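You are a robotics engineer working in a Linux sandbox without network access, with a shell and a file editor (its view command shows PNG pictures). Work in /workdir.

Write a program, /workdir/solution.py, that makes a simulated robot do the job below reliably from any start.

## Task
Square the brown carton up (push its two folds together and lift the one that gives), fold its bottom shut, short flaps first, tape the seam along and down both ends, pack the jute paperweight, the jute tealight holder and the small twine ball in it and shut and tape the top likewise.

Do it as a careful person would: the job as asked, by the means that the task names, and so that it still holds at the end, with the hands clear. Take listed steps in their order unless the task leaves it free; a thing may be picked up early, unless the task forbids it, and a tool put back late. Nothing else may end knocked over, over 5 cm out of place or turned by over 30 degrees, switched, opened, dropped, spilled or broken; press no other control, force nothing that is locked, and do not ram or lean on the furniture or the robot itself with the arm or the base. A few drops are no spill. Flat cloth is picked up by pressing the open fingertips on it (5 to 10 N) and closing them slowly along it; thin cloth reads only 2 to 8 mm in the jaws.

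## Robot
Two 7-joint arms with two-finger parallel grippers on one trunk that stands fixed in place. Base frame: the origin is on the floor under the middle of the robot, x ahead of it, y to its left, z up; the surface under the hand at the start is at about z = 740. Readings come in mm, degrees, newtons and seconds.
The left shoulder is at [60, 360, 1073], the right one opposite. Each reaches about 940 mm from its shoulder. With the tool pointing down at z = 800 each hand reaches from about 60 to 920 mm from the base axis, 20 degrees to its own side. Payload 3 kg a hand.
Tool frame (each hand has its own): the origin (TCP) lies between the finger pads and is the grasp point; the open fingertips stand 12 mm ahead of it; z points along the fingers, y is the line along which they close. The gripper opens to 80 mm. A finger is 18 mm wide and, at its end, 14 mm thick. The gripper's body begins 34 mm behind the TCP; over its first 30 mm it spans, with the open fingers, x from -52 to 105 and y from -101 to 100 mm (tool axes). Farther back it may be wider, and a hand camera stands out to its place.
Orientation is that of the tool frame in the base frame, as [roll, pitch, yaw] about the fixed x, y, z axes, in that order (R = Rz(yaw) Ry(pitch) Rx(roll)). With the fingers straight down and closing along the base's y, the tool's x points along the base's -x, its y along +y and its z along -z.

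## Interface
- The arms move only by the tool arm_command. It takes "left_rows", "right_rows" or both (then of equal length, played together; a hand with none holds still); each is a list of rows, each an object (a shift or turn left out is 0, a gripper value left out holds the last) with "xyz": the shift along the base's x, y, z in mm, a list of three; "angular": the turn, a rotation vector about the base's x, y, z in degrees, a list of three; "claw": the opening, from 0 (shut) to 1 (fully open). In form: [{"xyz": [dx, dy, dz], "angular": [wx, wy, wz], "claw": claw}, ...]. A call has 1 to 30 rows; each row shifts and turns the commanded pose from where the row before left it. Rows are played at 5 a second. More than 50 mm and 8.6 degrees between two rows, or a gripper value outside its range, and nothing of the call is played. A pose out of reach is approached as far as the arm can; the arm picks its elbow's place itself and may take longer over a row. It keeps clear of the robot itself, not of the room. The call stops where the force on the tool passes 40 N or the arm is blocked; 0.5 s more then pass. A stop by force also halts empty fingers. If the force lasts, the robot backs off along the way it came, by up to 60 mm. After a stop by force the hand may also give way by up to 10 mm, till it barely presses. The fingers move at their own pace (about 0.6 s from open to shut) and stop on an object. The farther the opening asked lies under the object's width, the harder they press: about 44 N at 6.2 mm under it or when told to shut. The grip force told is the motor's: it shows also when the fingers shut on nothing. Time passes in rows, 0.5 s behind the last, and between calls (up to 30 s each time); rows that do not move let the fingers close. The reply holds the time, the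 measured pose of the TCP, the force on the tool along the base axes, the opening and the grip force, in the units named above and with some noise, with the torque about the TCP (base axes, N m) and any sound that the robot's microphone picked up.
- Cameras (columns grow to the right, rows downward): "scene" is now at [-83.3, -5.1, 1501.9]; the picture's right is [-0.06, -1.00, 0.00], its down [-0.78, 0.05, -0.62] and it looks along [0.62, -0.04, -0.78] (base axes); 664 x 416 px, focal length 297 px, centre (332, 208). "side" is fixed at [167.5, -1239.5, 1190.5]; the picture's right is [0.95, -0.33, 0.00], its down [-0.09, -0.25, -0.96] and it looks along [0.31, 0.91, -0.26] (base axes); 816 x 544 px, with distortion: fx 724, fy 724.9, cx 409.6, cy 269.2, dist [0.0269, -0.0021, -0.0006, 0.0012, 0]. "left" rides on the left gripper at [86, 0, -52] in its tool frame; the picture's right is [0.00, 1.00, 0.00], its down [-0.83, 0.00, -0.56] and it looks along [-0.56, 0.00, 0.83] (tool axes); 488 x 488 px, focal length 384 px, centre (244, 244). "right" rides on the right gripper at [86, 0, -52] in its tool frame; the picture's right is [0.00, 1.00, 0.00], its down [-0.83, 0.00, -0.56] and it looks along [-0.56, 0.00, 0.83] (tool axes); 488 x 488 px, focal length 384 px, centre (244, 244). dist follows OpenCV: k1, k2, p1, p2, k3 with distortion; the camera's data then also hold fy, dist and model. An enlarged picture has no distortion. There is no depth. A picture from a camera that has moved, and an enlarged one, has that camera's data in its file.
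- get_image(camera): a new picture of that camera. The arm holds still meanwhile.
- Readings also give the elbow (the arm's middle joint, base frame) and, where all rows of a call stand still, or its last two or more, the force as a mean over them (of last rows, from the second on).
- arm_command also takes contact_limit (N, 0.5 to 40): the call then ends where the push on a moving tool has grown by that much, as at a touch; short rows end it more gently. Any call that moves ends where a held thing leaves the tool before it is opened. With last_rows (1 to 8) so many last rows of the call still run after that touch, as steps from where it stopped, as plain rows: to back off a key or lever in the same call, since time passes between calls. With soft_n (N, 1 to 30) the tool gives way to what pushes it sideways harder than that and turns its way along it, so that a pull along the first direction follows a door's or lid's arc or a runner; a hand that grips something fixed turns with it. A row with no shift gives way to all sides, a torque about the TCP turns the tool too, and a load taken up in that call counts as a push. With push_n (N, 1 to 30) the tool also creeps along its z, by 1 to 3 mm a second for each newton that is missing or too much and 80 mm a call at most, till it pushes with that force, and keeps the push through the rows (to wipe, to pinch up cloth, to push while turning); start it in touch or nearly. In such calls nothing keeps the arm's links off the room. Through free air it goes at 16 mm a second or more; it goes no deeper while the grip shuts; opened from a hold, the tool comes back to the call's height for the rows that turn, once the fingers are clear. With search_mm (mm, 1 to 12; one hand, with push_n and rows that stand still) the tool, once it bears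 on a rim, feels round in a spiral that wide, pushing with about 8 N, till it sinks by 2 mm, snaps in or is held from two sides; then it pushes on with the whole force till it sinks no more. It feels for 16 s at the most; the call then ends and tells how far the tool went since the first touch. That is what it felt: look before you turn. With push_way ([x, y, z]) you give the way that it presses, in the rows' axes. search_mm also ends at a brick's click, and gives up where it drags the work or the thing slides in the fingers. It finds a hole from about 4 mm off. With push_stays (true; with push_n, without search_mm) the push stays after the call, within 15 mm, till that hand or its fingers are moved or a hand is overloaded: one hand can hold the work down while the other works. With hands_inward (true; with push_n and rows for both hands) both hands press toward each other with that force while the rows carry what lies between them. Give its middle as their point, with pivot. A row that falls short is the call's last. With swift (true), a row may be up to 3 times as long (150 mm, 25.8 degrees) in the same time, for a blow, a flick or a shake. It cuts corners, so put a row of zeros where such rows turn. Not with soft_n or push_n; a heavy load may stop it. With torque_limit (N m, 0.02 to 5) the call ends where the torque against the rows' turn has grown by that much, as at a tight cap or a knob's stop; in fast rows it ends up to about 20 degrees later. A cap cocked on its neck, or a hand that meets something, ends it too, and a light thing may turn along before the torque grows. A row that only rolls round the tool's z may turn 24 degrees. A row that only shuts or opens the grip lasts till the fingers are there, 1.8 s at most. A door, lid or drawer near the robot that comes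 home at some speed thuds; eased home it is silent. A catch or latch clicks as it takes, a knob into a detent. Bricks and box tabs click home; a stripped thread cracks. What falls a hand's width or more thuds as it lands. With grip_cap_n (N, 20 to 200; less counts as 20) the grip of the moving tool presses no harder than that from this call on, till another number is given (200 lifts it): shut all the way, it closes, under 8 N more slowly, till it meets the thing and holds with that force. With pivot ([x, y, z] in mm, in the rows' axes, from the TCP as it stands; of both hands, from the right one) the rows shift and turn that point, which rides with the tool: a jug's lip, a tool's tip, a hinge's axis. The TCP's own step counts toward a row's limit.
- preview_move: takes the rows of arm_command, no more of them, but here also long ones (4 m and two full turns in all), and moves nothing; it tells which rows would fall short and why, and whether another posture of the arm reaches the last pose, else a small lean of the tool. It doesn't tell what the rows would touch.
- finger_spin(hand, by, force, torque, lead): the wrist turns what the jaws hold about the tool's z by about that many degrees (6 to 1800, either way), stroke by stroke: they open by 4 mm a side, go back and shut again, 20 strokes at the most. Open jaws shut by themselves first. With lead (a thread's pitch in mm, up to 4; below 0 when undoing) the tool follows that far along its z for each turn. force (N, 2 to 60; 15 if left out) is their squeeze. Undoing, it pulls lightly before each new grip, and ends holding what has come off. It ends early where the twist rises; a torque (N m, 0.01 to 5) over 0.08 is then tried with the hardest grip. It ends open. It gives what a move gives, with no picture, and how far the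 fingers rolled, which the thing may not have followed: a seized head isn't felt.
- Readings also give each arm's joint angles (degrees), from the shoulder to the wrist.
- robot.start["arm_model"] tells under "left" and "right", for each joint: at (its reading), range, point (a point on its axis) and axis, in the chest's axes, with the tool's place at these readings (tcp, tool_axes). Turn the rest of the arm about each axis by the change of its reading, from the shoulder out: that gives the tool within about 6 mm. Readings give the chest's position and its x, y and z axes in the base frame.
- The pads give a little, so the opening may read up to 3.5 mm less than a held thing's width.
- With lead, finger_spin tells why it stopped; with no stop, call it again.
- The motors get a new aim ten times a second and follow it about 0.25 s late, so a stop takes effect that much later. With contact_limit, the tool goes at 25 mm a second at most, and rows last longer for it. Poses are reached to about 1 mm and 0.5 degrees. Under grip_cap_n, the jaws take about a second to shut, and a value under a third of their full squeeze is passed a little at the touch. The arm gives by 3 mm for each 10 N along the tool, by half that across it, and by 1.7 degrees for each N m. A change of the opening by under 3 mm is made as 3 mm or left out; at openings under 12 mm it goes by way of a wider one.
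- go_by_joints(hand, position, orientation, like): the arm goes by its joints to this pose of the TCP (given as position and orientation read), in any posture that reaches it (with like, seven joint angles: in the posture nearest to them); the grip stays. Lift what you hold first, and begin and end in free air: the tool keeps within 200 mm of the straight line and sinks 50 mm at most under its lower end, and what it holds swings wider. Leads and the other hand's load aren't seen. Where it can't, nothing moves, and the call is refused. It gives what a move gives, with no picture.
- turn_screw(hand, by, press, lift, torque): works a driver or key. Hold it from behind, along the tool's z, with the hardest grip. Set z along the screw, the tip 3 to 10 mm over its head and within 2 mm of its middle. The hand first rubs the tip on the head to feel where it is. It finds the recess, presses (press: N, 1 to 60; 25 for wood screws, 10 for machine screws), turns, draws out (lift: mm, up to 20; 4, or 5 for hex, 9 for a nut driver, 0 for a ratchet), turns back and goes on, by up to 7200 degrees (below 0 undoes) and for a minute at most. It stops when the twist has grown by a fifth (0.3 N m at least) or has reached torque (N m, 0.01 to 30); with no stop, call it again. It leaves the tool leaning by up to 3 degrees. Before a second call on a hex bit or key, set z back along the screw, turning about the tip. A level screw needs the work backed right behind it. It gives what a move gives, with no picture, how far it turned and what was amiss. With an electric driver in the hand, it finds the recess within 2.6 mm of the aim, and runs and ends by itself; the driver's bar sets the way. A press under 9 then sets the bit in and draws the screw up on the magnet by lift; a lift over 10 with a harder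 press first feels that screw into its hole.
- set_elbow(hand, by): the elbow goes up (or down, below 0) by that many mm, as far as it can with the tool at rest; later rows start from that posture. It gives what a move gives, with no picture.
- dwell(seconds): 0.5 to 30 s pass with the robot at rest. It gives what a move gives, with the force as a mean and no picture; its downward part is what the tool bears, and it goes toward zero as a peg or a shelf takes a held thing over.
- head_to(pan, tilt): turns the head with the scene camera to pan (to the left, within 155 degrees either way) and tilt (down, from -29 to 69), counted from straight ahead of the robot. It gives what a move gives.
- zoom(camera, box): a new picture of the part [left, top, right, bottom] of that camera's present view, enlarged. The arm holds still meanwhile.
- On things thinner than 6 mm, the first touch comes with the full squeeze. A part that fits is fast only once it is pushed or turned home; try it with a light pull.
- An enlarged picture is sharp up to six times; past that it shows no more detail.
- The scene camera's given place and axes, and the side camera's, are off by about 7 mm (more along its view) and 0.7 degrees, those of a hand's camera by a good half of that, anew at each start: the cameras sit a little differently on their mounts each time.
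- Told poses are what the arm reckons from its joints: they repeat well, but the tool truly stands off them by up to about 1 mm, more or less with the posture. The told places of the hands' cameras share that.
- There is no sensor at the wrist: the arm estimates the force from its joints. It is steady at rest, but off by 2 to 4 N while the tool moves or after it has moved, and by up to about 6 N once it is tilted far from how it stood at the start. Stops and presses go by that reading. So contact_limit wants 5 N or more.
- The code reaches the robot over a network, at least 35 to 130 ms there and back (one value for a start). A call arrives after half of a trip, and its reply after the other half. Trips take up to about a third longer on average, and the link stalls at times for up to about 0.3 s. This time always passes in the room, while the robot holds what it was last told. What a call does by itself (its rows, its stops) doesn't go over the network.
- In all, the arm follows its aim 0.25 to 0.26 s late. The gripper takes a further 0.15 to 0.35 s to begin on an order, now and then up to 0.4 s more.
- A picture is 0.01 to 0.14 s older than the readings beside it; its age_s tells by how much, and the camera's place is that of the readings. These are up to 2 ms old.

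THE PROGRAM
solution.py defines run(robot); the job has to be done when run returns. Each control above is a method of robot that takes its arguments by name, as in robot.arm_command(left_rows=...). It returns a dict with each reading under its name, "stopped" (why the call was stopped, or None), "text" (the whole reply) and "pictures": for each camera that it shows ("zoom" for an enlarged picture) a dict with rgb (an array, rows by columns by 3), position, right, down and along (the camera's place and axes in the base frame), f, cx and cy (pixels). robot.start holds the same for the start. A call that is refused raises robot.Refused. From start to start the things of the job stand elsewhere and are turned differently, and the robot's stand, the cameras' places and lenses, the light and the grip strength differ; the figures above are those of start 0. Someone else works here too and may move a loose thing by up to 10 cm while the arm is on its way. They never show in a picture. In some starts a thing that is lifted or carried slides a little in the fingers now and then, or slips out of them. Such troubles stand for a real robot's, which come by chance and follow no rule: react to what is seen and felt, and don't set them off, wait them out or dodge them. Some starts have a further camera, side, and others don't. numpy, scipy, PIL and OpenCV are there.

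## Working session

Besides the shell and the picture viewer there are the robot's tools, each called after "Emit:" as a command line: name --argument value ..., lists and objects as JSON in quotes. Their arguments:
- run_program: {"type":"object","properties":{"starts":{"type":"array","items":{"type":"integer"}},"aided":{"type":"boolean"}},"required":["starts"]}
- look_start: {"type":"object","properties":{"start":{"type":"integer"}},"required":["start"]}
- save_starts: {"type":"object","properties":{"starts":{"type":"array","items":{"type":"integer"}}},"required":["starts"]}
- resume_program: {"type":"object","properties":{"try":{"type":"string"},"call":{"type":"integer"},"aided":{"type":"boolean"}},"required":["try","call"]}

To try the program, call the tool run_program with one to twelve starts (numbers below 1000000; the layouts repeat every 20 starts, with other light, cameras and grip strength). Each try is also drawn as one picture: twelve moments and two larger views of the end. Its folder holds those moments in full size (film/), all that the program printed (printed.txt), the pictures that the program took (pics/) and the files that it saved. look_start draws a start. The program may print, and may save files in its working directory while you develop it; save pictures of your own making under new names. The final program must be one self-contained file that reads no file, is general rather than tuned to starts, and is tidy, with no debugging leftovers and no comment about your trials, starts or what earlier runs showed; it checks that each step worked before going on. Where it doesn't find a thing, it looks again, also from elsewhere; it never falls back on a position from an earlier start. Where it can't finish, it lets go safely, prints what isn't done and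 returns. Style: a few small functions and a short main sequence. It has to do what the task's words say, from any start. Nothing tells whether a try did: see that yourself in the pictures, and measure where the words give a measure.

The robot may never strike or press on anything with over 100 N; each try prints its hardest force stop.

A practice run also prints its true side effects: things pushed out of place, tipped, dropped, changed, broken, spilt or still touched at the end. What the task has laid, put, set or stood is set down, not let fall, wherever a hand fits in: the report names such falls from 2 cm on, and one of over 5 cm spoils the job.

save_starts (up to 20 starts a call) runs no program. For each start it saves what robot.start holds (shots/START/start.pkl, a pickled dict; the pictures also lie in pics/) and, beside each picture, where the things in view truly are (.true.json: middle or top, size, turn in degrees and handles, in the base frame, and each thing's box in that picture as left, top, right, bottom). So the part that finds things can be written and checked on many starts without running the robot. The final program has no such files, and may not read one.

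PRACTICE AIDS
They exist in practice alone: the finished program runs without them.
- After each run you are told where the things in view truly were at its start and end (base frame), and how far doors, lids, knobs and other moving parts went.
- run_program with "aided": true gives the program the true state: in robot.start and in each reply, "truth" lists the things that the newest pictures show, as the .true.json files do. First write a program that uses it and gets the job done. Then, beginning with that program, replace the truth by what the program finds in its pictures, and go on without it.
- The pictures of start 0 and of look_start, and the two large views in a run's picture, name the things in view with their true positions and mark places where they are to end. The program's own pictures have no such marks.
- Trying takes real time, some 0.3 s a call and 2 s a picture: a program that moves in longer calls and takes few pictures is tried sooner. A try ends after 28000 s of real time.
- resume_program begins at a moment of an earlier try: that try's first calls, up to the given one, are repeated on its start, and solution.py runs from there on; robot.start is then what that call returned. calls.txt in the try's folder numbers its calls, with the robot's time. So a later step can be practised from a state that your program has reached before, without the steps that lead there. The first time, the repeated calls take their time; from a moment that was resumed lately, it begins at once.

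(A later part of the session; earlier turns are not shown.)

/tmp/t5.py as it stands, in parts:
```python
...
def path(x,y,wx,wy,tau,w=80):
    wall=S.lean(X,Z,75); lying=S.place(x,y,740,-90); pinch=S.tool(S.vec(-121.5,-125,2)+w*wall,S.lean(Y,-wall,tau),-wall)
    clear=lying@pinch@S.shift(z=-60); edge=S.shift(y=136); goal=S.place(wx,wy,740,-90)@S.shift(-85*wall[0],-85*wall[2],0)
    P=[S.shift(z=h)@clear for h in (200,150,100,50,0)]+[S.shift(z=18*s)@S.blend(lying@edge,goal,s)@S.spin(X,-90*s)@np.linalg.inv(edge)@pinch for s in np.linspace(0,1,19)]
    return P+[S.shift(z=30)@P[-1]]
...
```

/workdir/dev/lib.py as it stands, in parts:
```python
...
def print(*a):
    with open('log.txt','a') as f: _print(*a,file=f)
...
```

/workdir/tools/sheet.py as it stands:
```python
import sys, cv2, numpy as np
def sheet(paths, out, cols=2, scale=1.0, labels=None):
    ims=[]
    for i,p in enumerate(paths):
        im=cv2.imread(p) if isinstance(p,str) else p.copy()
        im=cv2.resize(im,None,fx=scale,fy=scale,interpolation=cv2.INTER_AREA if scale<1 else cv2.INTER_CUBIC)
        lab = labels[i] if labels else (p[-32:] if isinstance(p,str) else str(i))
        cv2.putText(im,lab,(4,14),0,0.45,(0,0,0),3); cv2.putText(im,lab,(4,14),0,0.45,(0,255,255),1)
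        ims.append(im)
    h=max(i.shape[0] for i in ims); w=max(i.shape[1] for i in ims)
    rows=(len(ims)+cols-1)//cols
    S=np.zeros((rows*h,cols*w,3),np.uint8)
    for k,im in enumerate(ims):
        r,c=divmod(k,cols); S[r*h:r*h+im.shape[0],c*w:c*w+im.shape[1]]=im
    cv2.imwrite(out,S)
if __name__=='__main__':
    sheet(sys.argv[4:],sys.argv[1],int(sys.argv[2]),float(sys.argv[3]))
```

View /workdir/view/a.png

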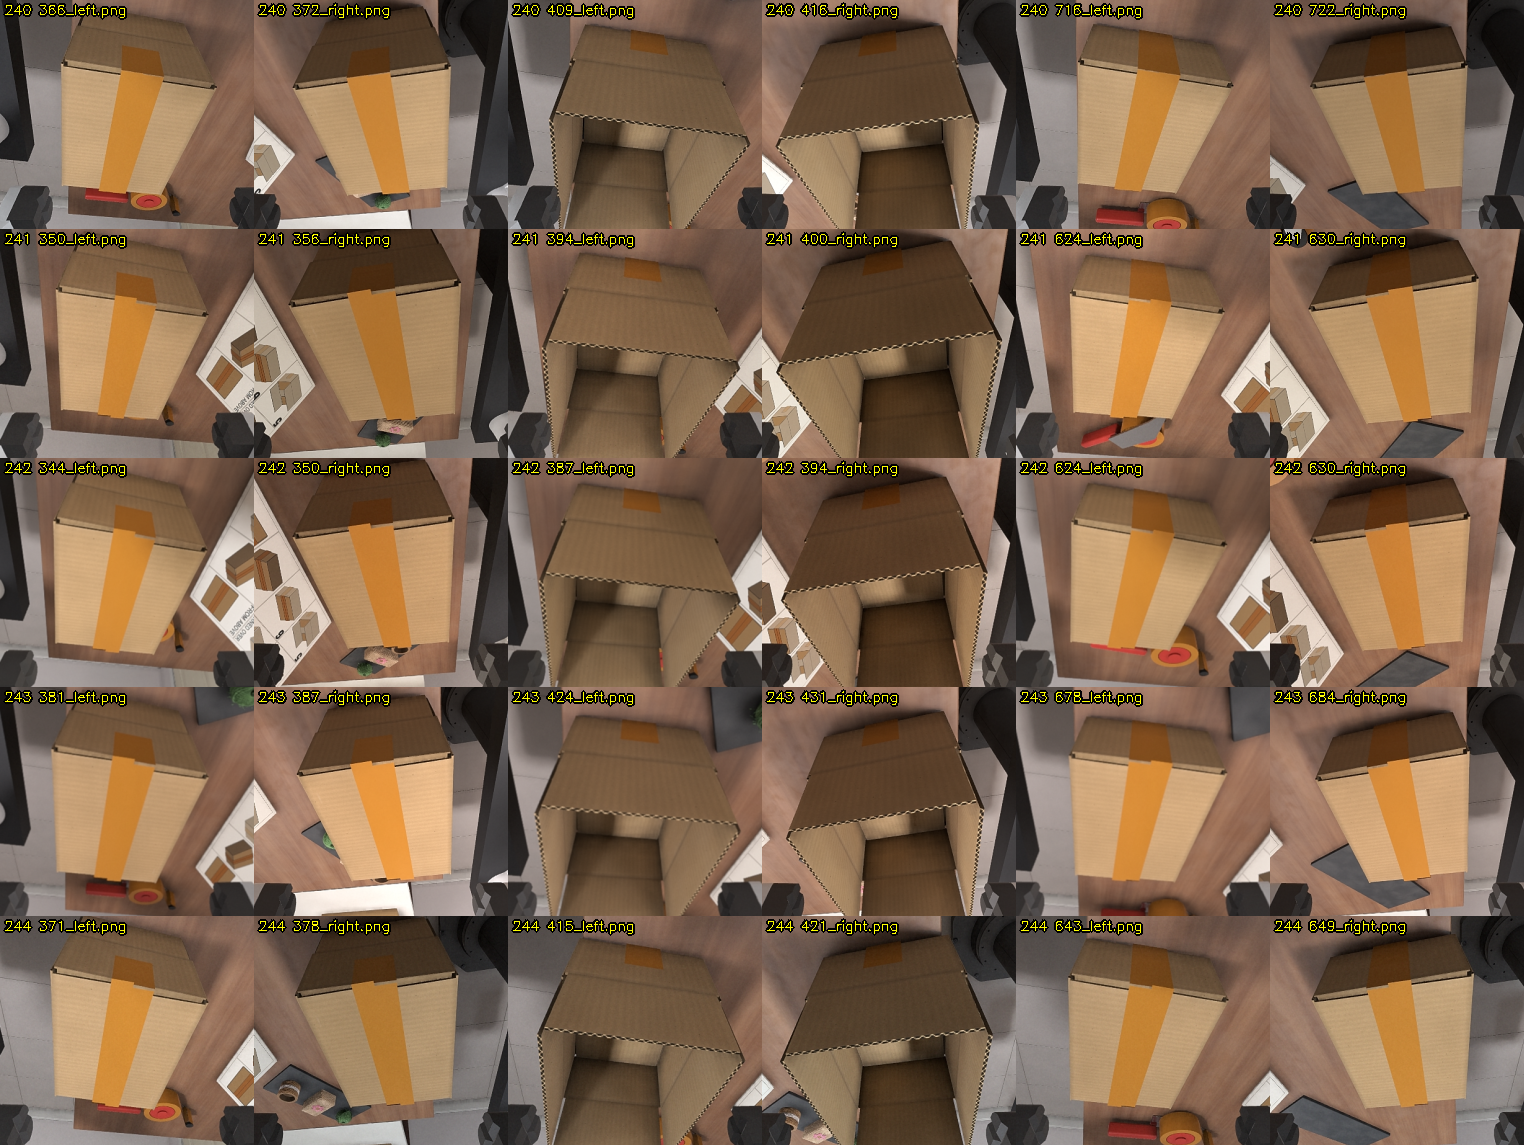

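View /workdir/view/b.png

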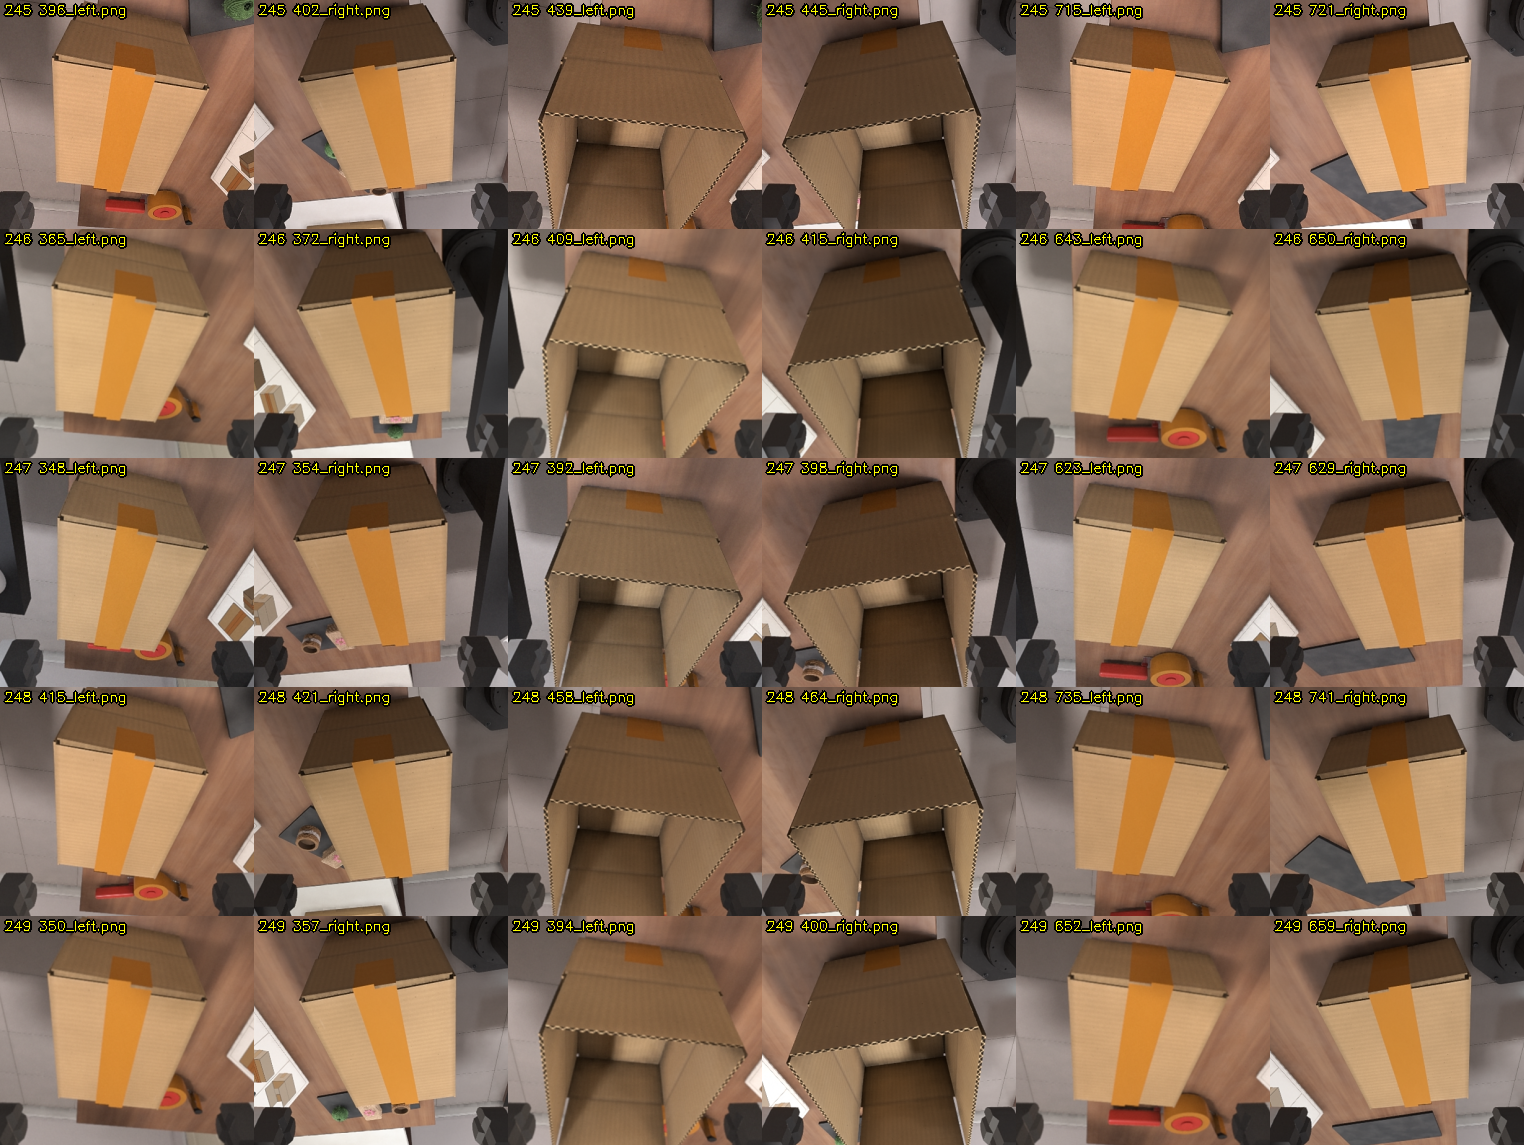

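```bash
cd /workdir && python3 - <<'E'
from PIL import Image
import glob
fs=[f'runs/113_start247/pics/{n}_left.png' for n in (447,474,490,503,532,547)]
ims=[Image.open(f).convert('RGB') for f in fs]
w,h=ims[0].size
S=Image.new('RGB',(3*w,2*h))
for i,im in enumerate(ims): S.paste(im,((i%3)*w,(i//3)*h))
S.save('view/c.png')
E
cat runs/113_start247/printed.txt | tail -20; cat tools/tapeviews.py
```

```text
The carton is packed, shut and taped.
import sys, json, glob, cv2, numpy as np
sys.path.insert(0,'tools')
from sheet import sheet
run=sys.argv[1]; starts=sys.argv[3:]
ims=[];labs=[]
for s in starts:
    fs=[]
    for f in sorted(glob.glob(f'runs/{run}_start{s}/pics/*_left.png')+glob.glob(f'runs/{run}_start{s}/pics/*_right.png')):
        j=json.load(open(f[:-4]+'.json'))
        a=j['along']
        if abs(a[1])>0.6: fs.append(f)
    print(s,[f.split('/')[-1] for f in fs])
    fs=fs[-6:]
    for f in fs: ims.append(cv2.imread(f)[60:430,40:450]); labs.append(f'{s} '+f.split('/')[-1])
sheet(ims,sys.argv[2],6,0.62,labs)
```

View /workdir/view/c.png

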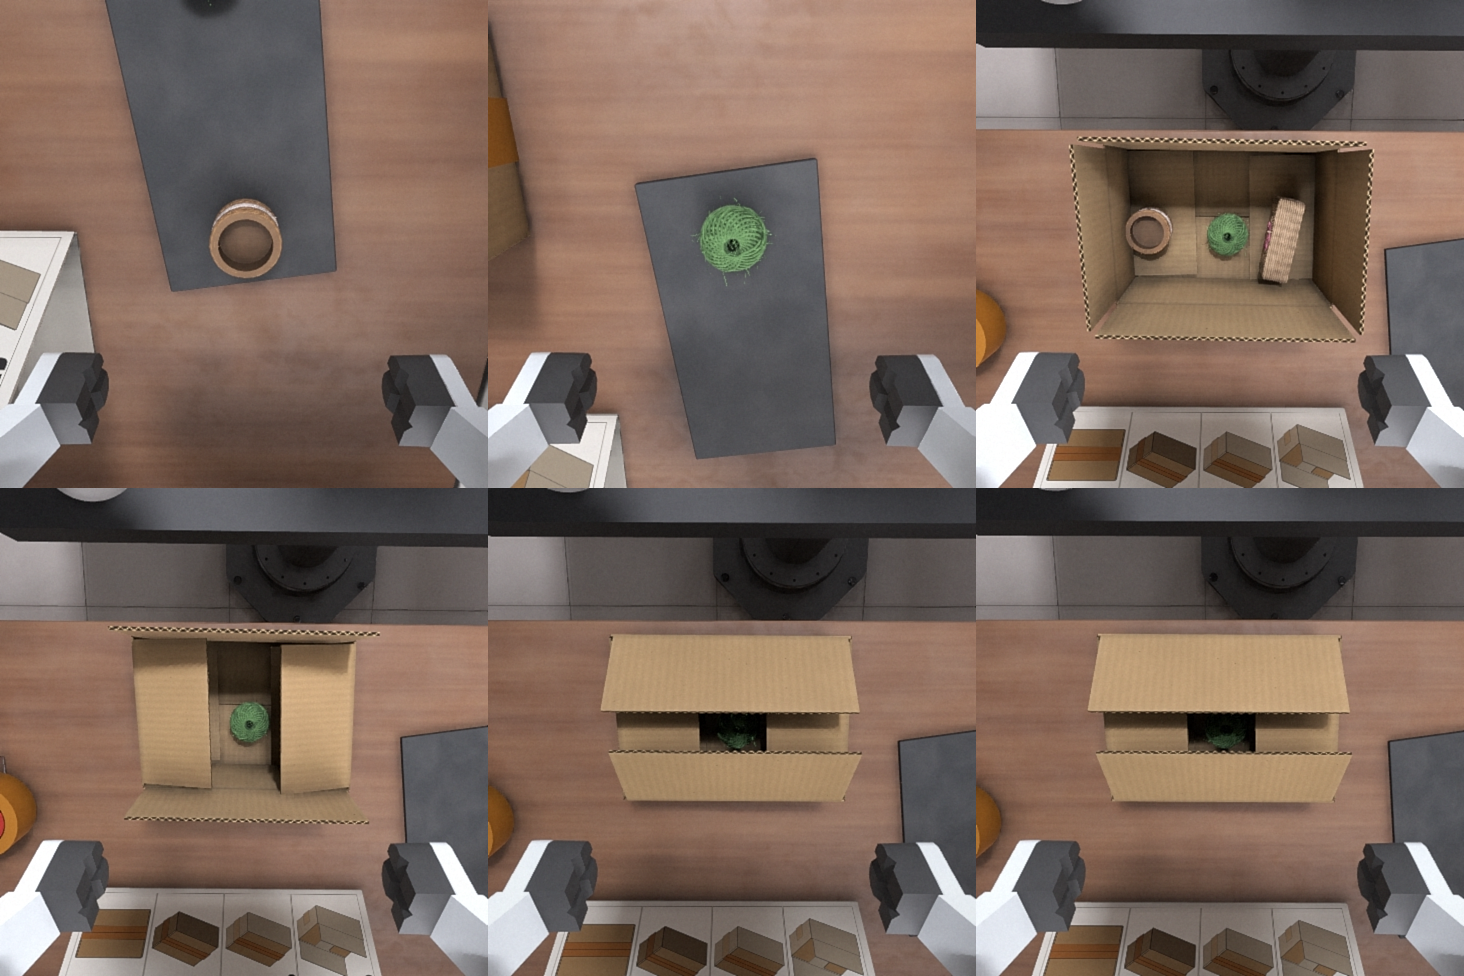

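```bash
cd /workdir && ls runs/113_start241/film && cat runs/113_start241/printed.txt && python3 - <<'E'
import sys, glob, json, cv2
sys.path.insert(0,'tools')
from sheet import sheet
ims=[];labs=[]
for run,ss in ((112,range(230,240)),(113,range(240,250))):
    for s in ss:
        fs=sorted(glob.glob(f'runs/{run}_start{s}/pics/*_left.png'))
        f=fs[-6]
        ims.append(cv2.imread(f)[100:380,60:440]); labs.append(f'{s} '+f.split('/')[-1])
sheet(ims,'view/d.png',5,0.8,labs)
E
grep -n -i -E "left the tool|stopped|thud" runs/113_start241/calls.txt | head -20; tail -30 runs/113_start241/calls.txt | cut -c1-200
```

```text
00_0s.png
01_32s.png
02_76s.png
03_127s.png
04_205s.png
05_283s.png
06_433s.png
07_563s.png
08_695s.png
09_859s.png
10_1009s.png
11_1205s.png
The carton is packed, shut and taped.
617 1152.7 s arm_command
618 1159.2 s arm_command
619 1160.4 s arm_command
620 1161.4 s arm_command
621 1163.6 s arm_command
622 1167.4 s go_by_joints
623 1168.2 s arm_command
624 1170.0 s arm_command
625 1171.1 s dwell
626 1171.2 s get_image
627 1175.4 s arm_command
628 1176.5 s dwell
629 1176.6 s get_image
630 1181.1 s arm_command
631 1183.3 s arm_command
632 1184.2 s arm_command
633 1185.4 s arm_command
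634 1186.5 s dwell
635 1188.5 s arm_command
636 1189.7 s arm_command
637 1190.7 s arm_command
638 1192.8 s arm_command
639 1194.7 s go_by_joints
640 1196.3 s arm_command
641 1198.1 s arm_command
642 1199.2 s dwell
643 1199.3 s get_image
644 1203.8 s arm_command
645 1204.9 s dwell
646 1205.0 s get_image
```

View /workdir/view/d.png

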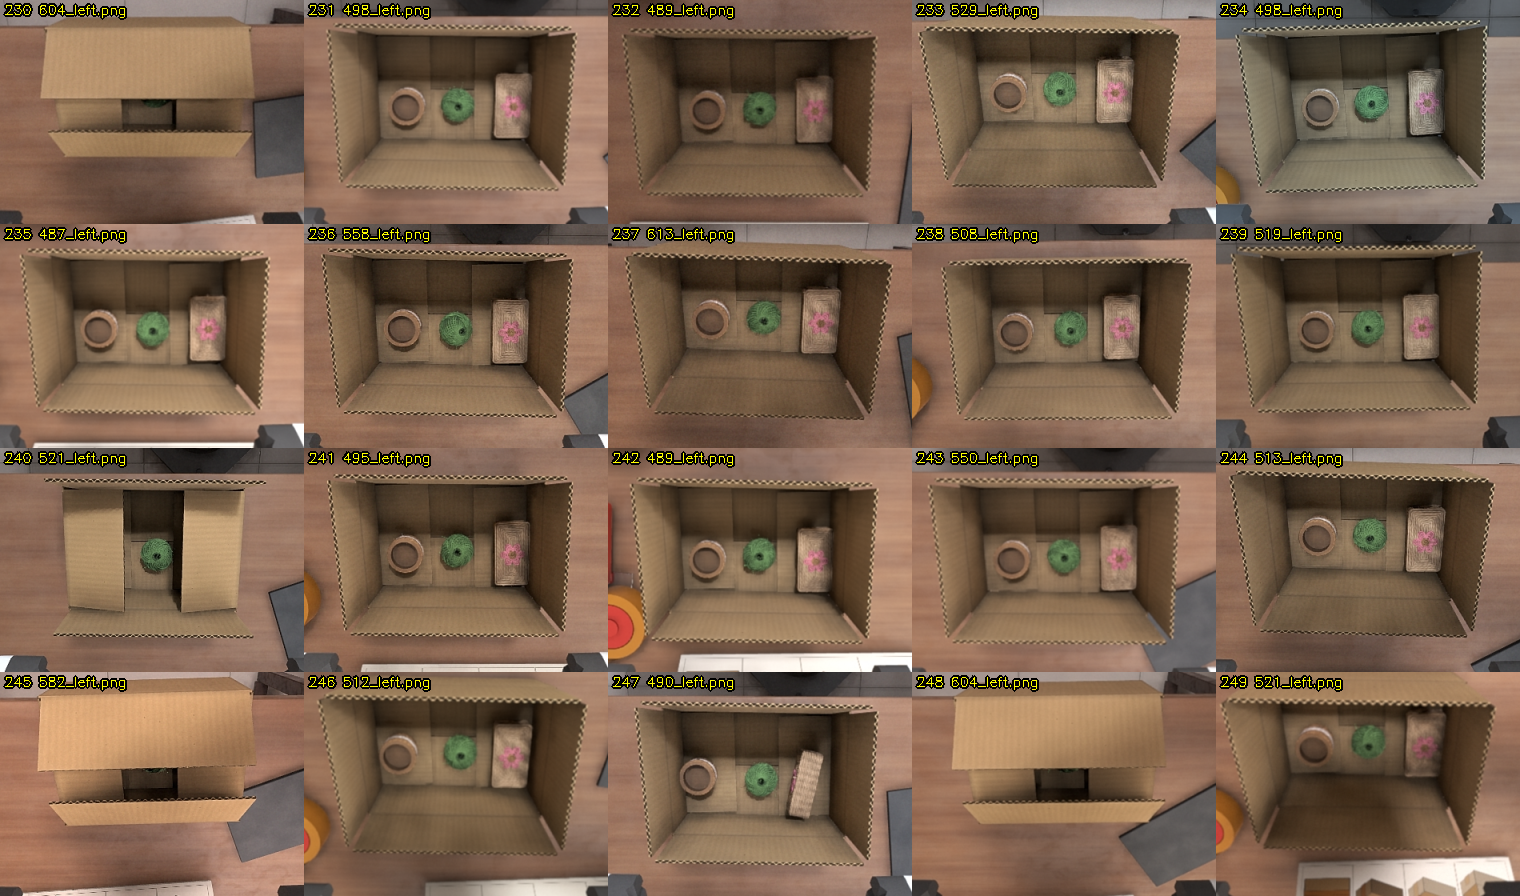

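View /workdir/runs/113_start241/film.png

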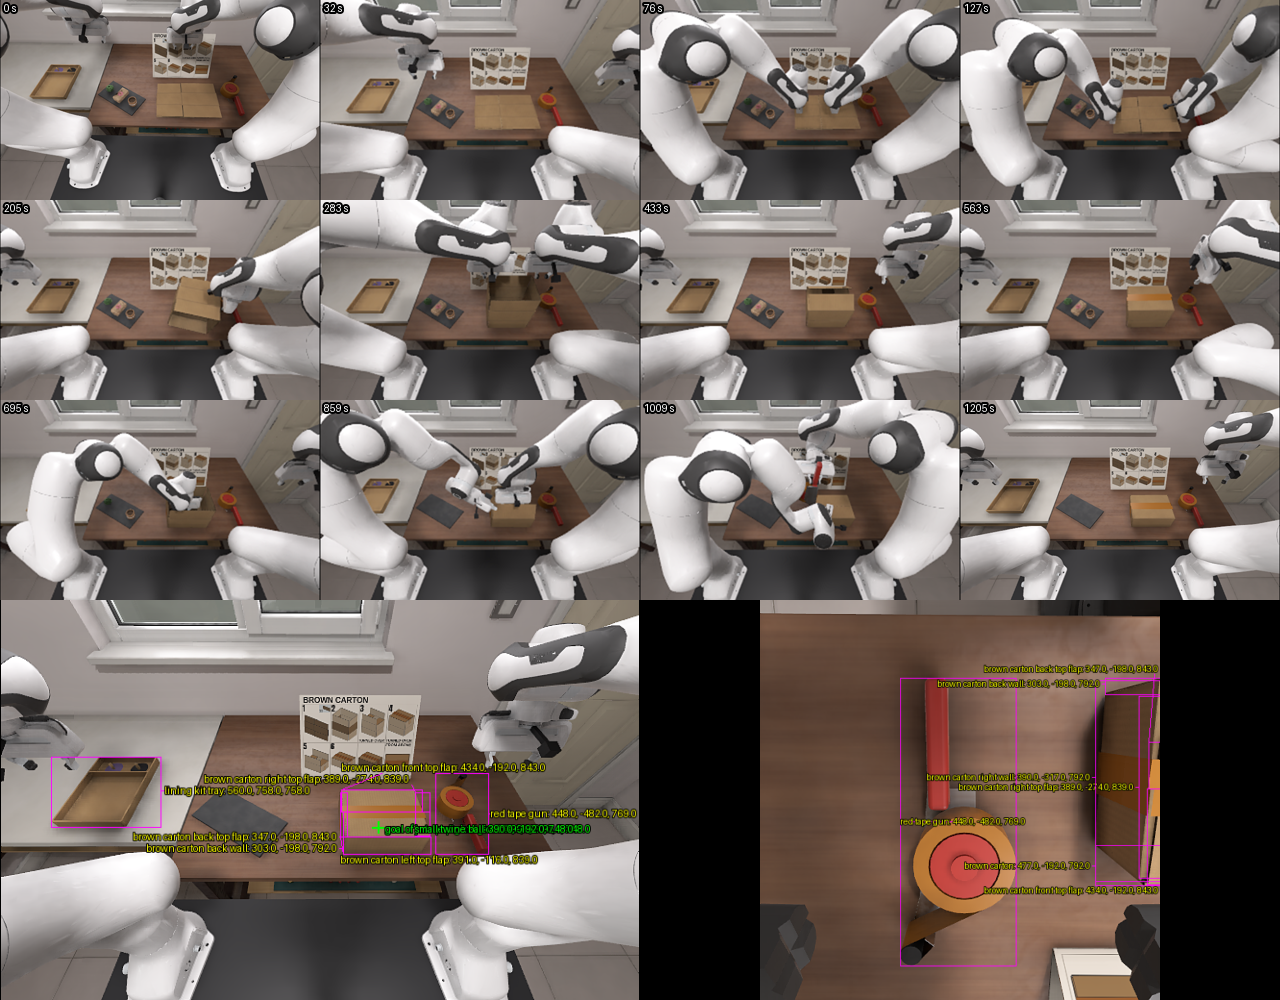

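```bash
cd /workdir && python3 - <<'E'
import sys, glob, json, cv2
sys.path.insert(0,'tools')
from sheet import sheet
fs=sorted(glob.glob('runs/113_start241/pics/*.png'))
fs=[f for f in fs if int(f.split('/')[-1].split('_')[0])>=550]
print([f.split('/')[-1] for f in fs])
ims=[cv2.resize(cv2.imread(f),(488,488)) for f in fs]
sheet(ims[-12:],'view/e.png',4,0.75,[f.split('/')[-1] for f in fs[-12:]])
ims=[];labs=[]
for run,s in ((112,230),(113,240),(113,245),(113,248)):
    fs=sorted(glob.glob(f'runs/{run}_start{s}/pics/*_left.png'))
    for f in fs[-10:-6]:
        ims.append(cv2.imread(f)[100:380,60:440]); labs.append(f'{s} '+f.split('/')[-1])
sheet(ims,'view/f.png',4,0.8,labs)
E
sed -n 560,617p runs/113_start241/calls.txt | tr '\n' ';'; grep -n "def " solution.py | tail -40
```

```text
['552_left.png', '558_right.png', '561_right.png', '620_left.png', '624_left.png', '630_right.png', '636_right.png', '639_right.png', '642_right.png', '645_right.png', '659_right.png', '663_right.png', '666_right.png', '669_right.png', '685_right.png', '688_right.png', '703_right.png', '706_right.png']
560 1054.0 s arm_command;561 1058.7 s arm_command;562 1059.8 s dwell;563 1059.9 s get_image;564 1063.6 s arm_command;565 1064.7 s dwell;566 1064.9 s get_image;567 1065.9 s arm_command;568 1068.3 s go_by_joints;569 1069.3 s arm_command;570 1072.3 s arm_command;571 1073.5 s dwell;572 1073.6 s get_image;573 1074.6 s arm_command;574 1076.5 s go_by_joints;575 1077.3 s arm_command;576 1079.1 s arm_command;577 1080.2 s dwell;578 1080.3 s get_image;579 1084.0 s arm_command;580 1085.1 s dwell;581 1085.2 s get_image;582 1088.9 s arm_command;583 1090.0 s dwell;584 1090.1 s get_image;585 1093.9 s arm_command;586 1095.0 s dwell;587 1095.2 s get_image;588 1099.5 s arm_command;589 1101.8 s arm_command;590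 1102.6 s arm_command;591 1104.2 s arm_command;592 1105.3 s dwell;593 1108.1 s arm_command;594 1109.4 s arm_command;595 1110.4 s arm_command;596 1112.4 s arm_command;597 1113.7 s go_by_joints;598 1114.6 s arm_command;599 1116.4 s arm_command;600 1117.5 s dwell;601 1117.6 s get_image;602 1121.5 s arm_command;603 1122.6 s dwell;604 1122.7 s get_image;605 1126.5 s arm_command;606 1127.6 s dwell;607 1127.8 s get_image;608 1131.7 s arm_command;609 1132.8 s dwell;610 1132.9 s get_image;611 1137.3 s arm_command;612 1139.5 s arm_command;613 1140.4 s arm_command;614 1142.2 s arm_command;615 1143.3 s dwell;616 1150.1 s arm_command;617 1152.7 s arm_command;737:def fold_long_flaps(arms, box, start):
739:    def holding(height, v=-26):
742:    def pinch(hand):
747:    def fold(hand, first, last):
768:def set_creases(arms, box):
770:    def straddling(height):
779:def shut(arms, eyes):
802:def roller(u, height, slope, v=0):
808:def near_flap_finger(angle, gap):
814:def over(grip):
819:def grasp_gun(arms, grip, width=22, force=200):
829:def release_gun(arms):
835:def room_beside(box, points):
840:def draw_along(arms, hand, fingers, way, give):
851:def draw_gun_clear(arms, box, gun, shape, home):
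862:def drag_gun(arms, gun, home):
874:def right_gun(arms, gun, home):
876:    def on_nose(frame, way, angle, tilt):
888:def topple_gun(arms, gun, home):
898:def gun_at_home(arms, eyes):
918:def hold_shut(arms, box):
928:def lay_tape(arms, box):
930:    def roll(*path, **options):
933:    def press(way, give):
967:def put_gun_back(arms, box, grip):
980:def flank_finger(side, reach):
985:def turn_to(arms, eyes, yaw):
1006:def tape(arms, eyes):
1030:def end_finger(side, reach, height, roll):
1038:def turn_over(arms, eyes):
1042:    def carrying(share):
1071:def inside(u, height, roll=0):
1076:def room_for(grip, box, others):
1083:def grip_on(box, spot, holds, others):
1091:def draw_clear(arms, box, spot):
1098:def pack(arms, eyes, thing):
1128:def push_aside(arms, eyes, thing):
1155:def let_go(arms):
1169:def attempt(arms, eyes, step):
1180:def run(robot):
```

View /workdir/view/e.png

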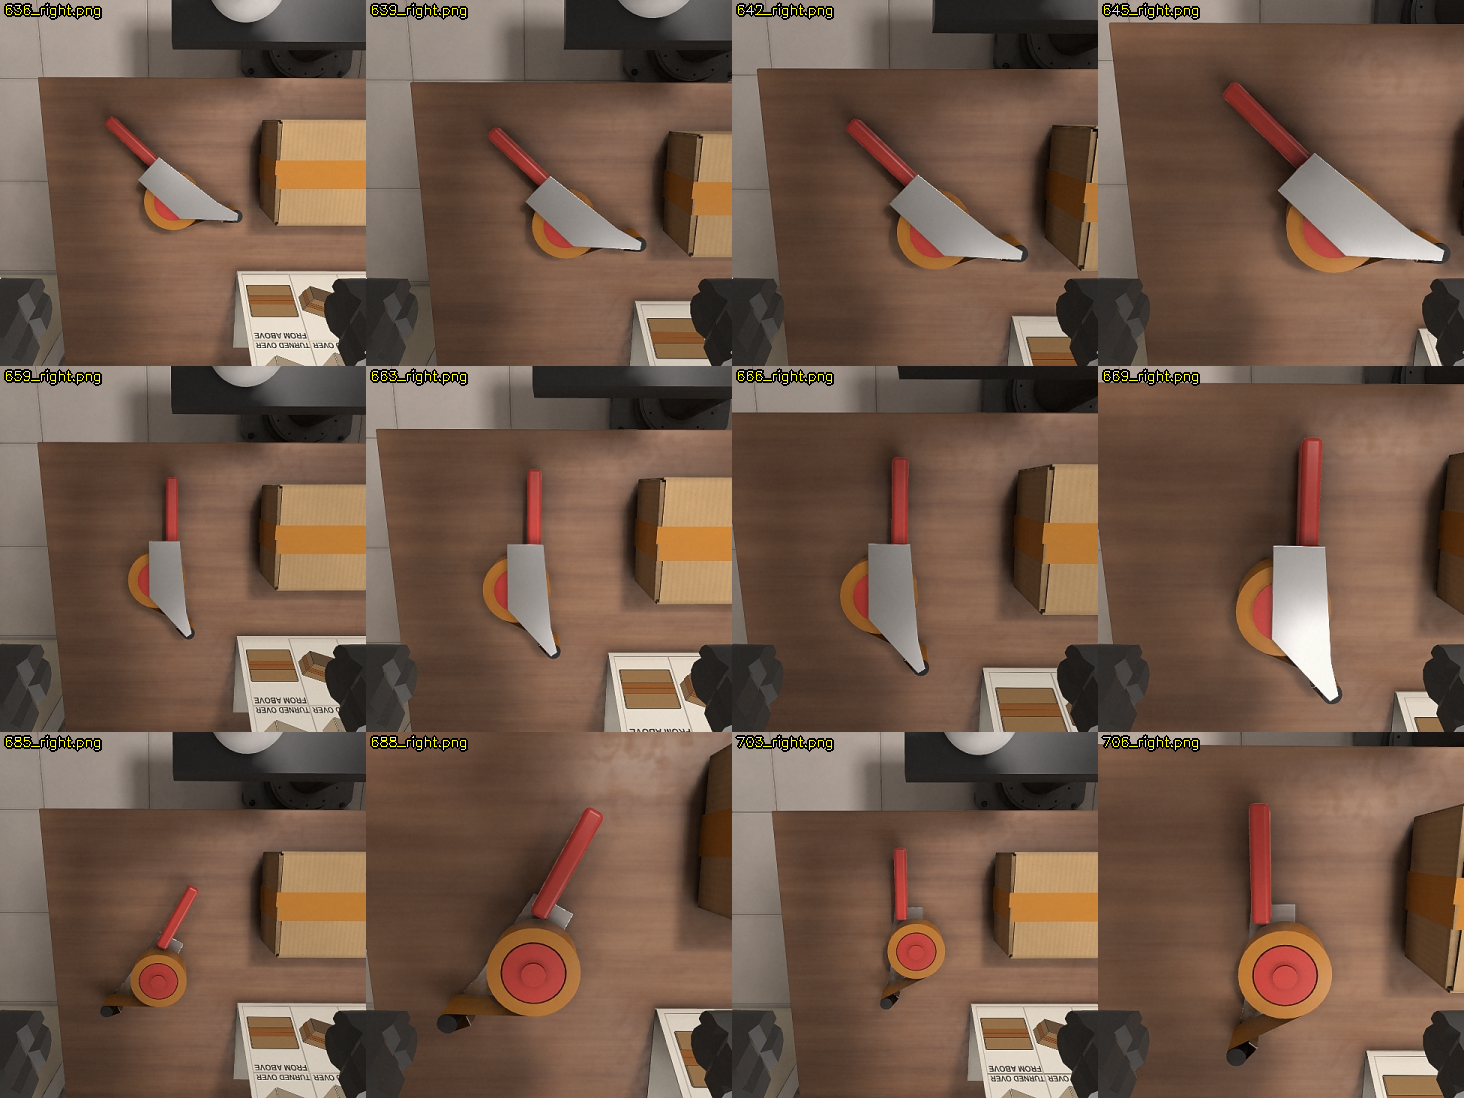

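View /workdir/view/f.png

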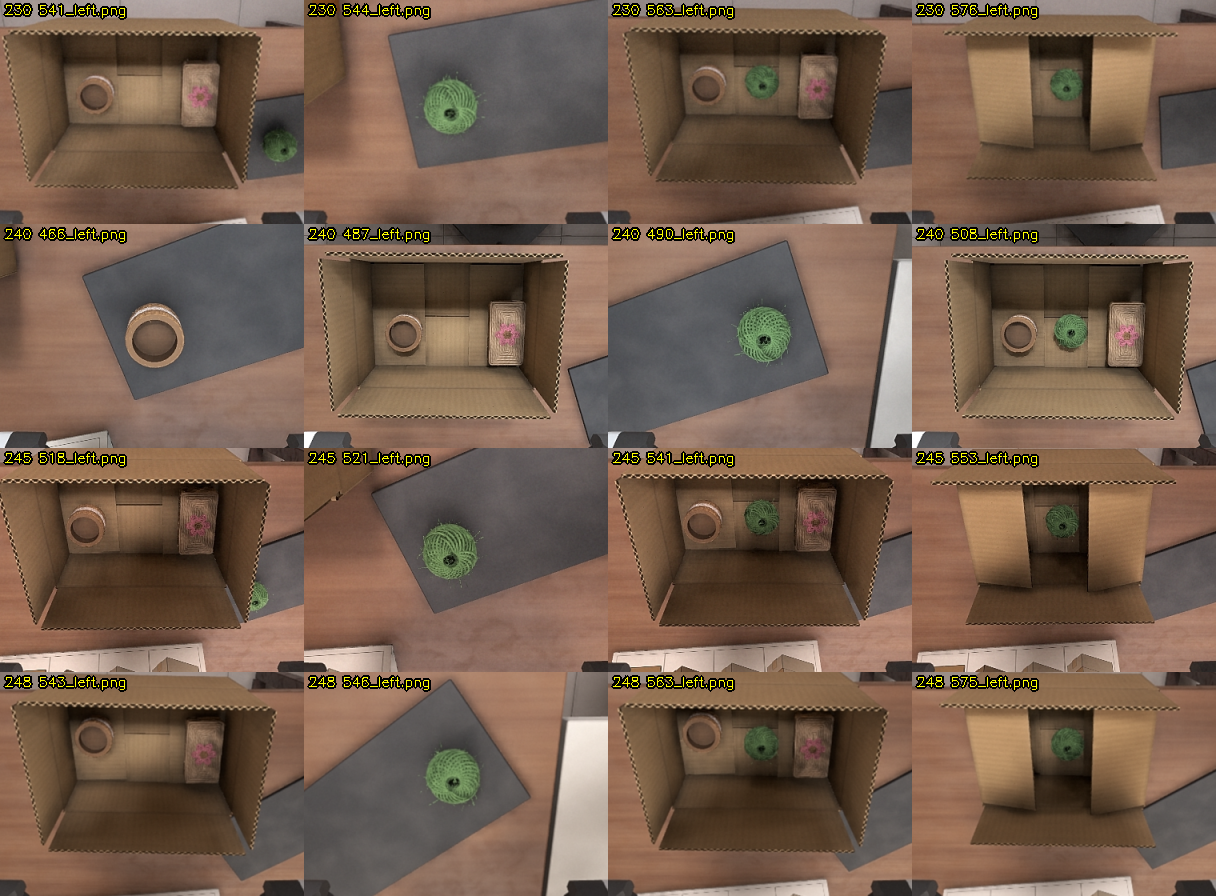

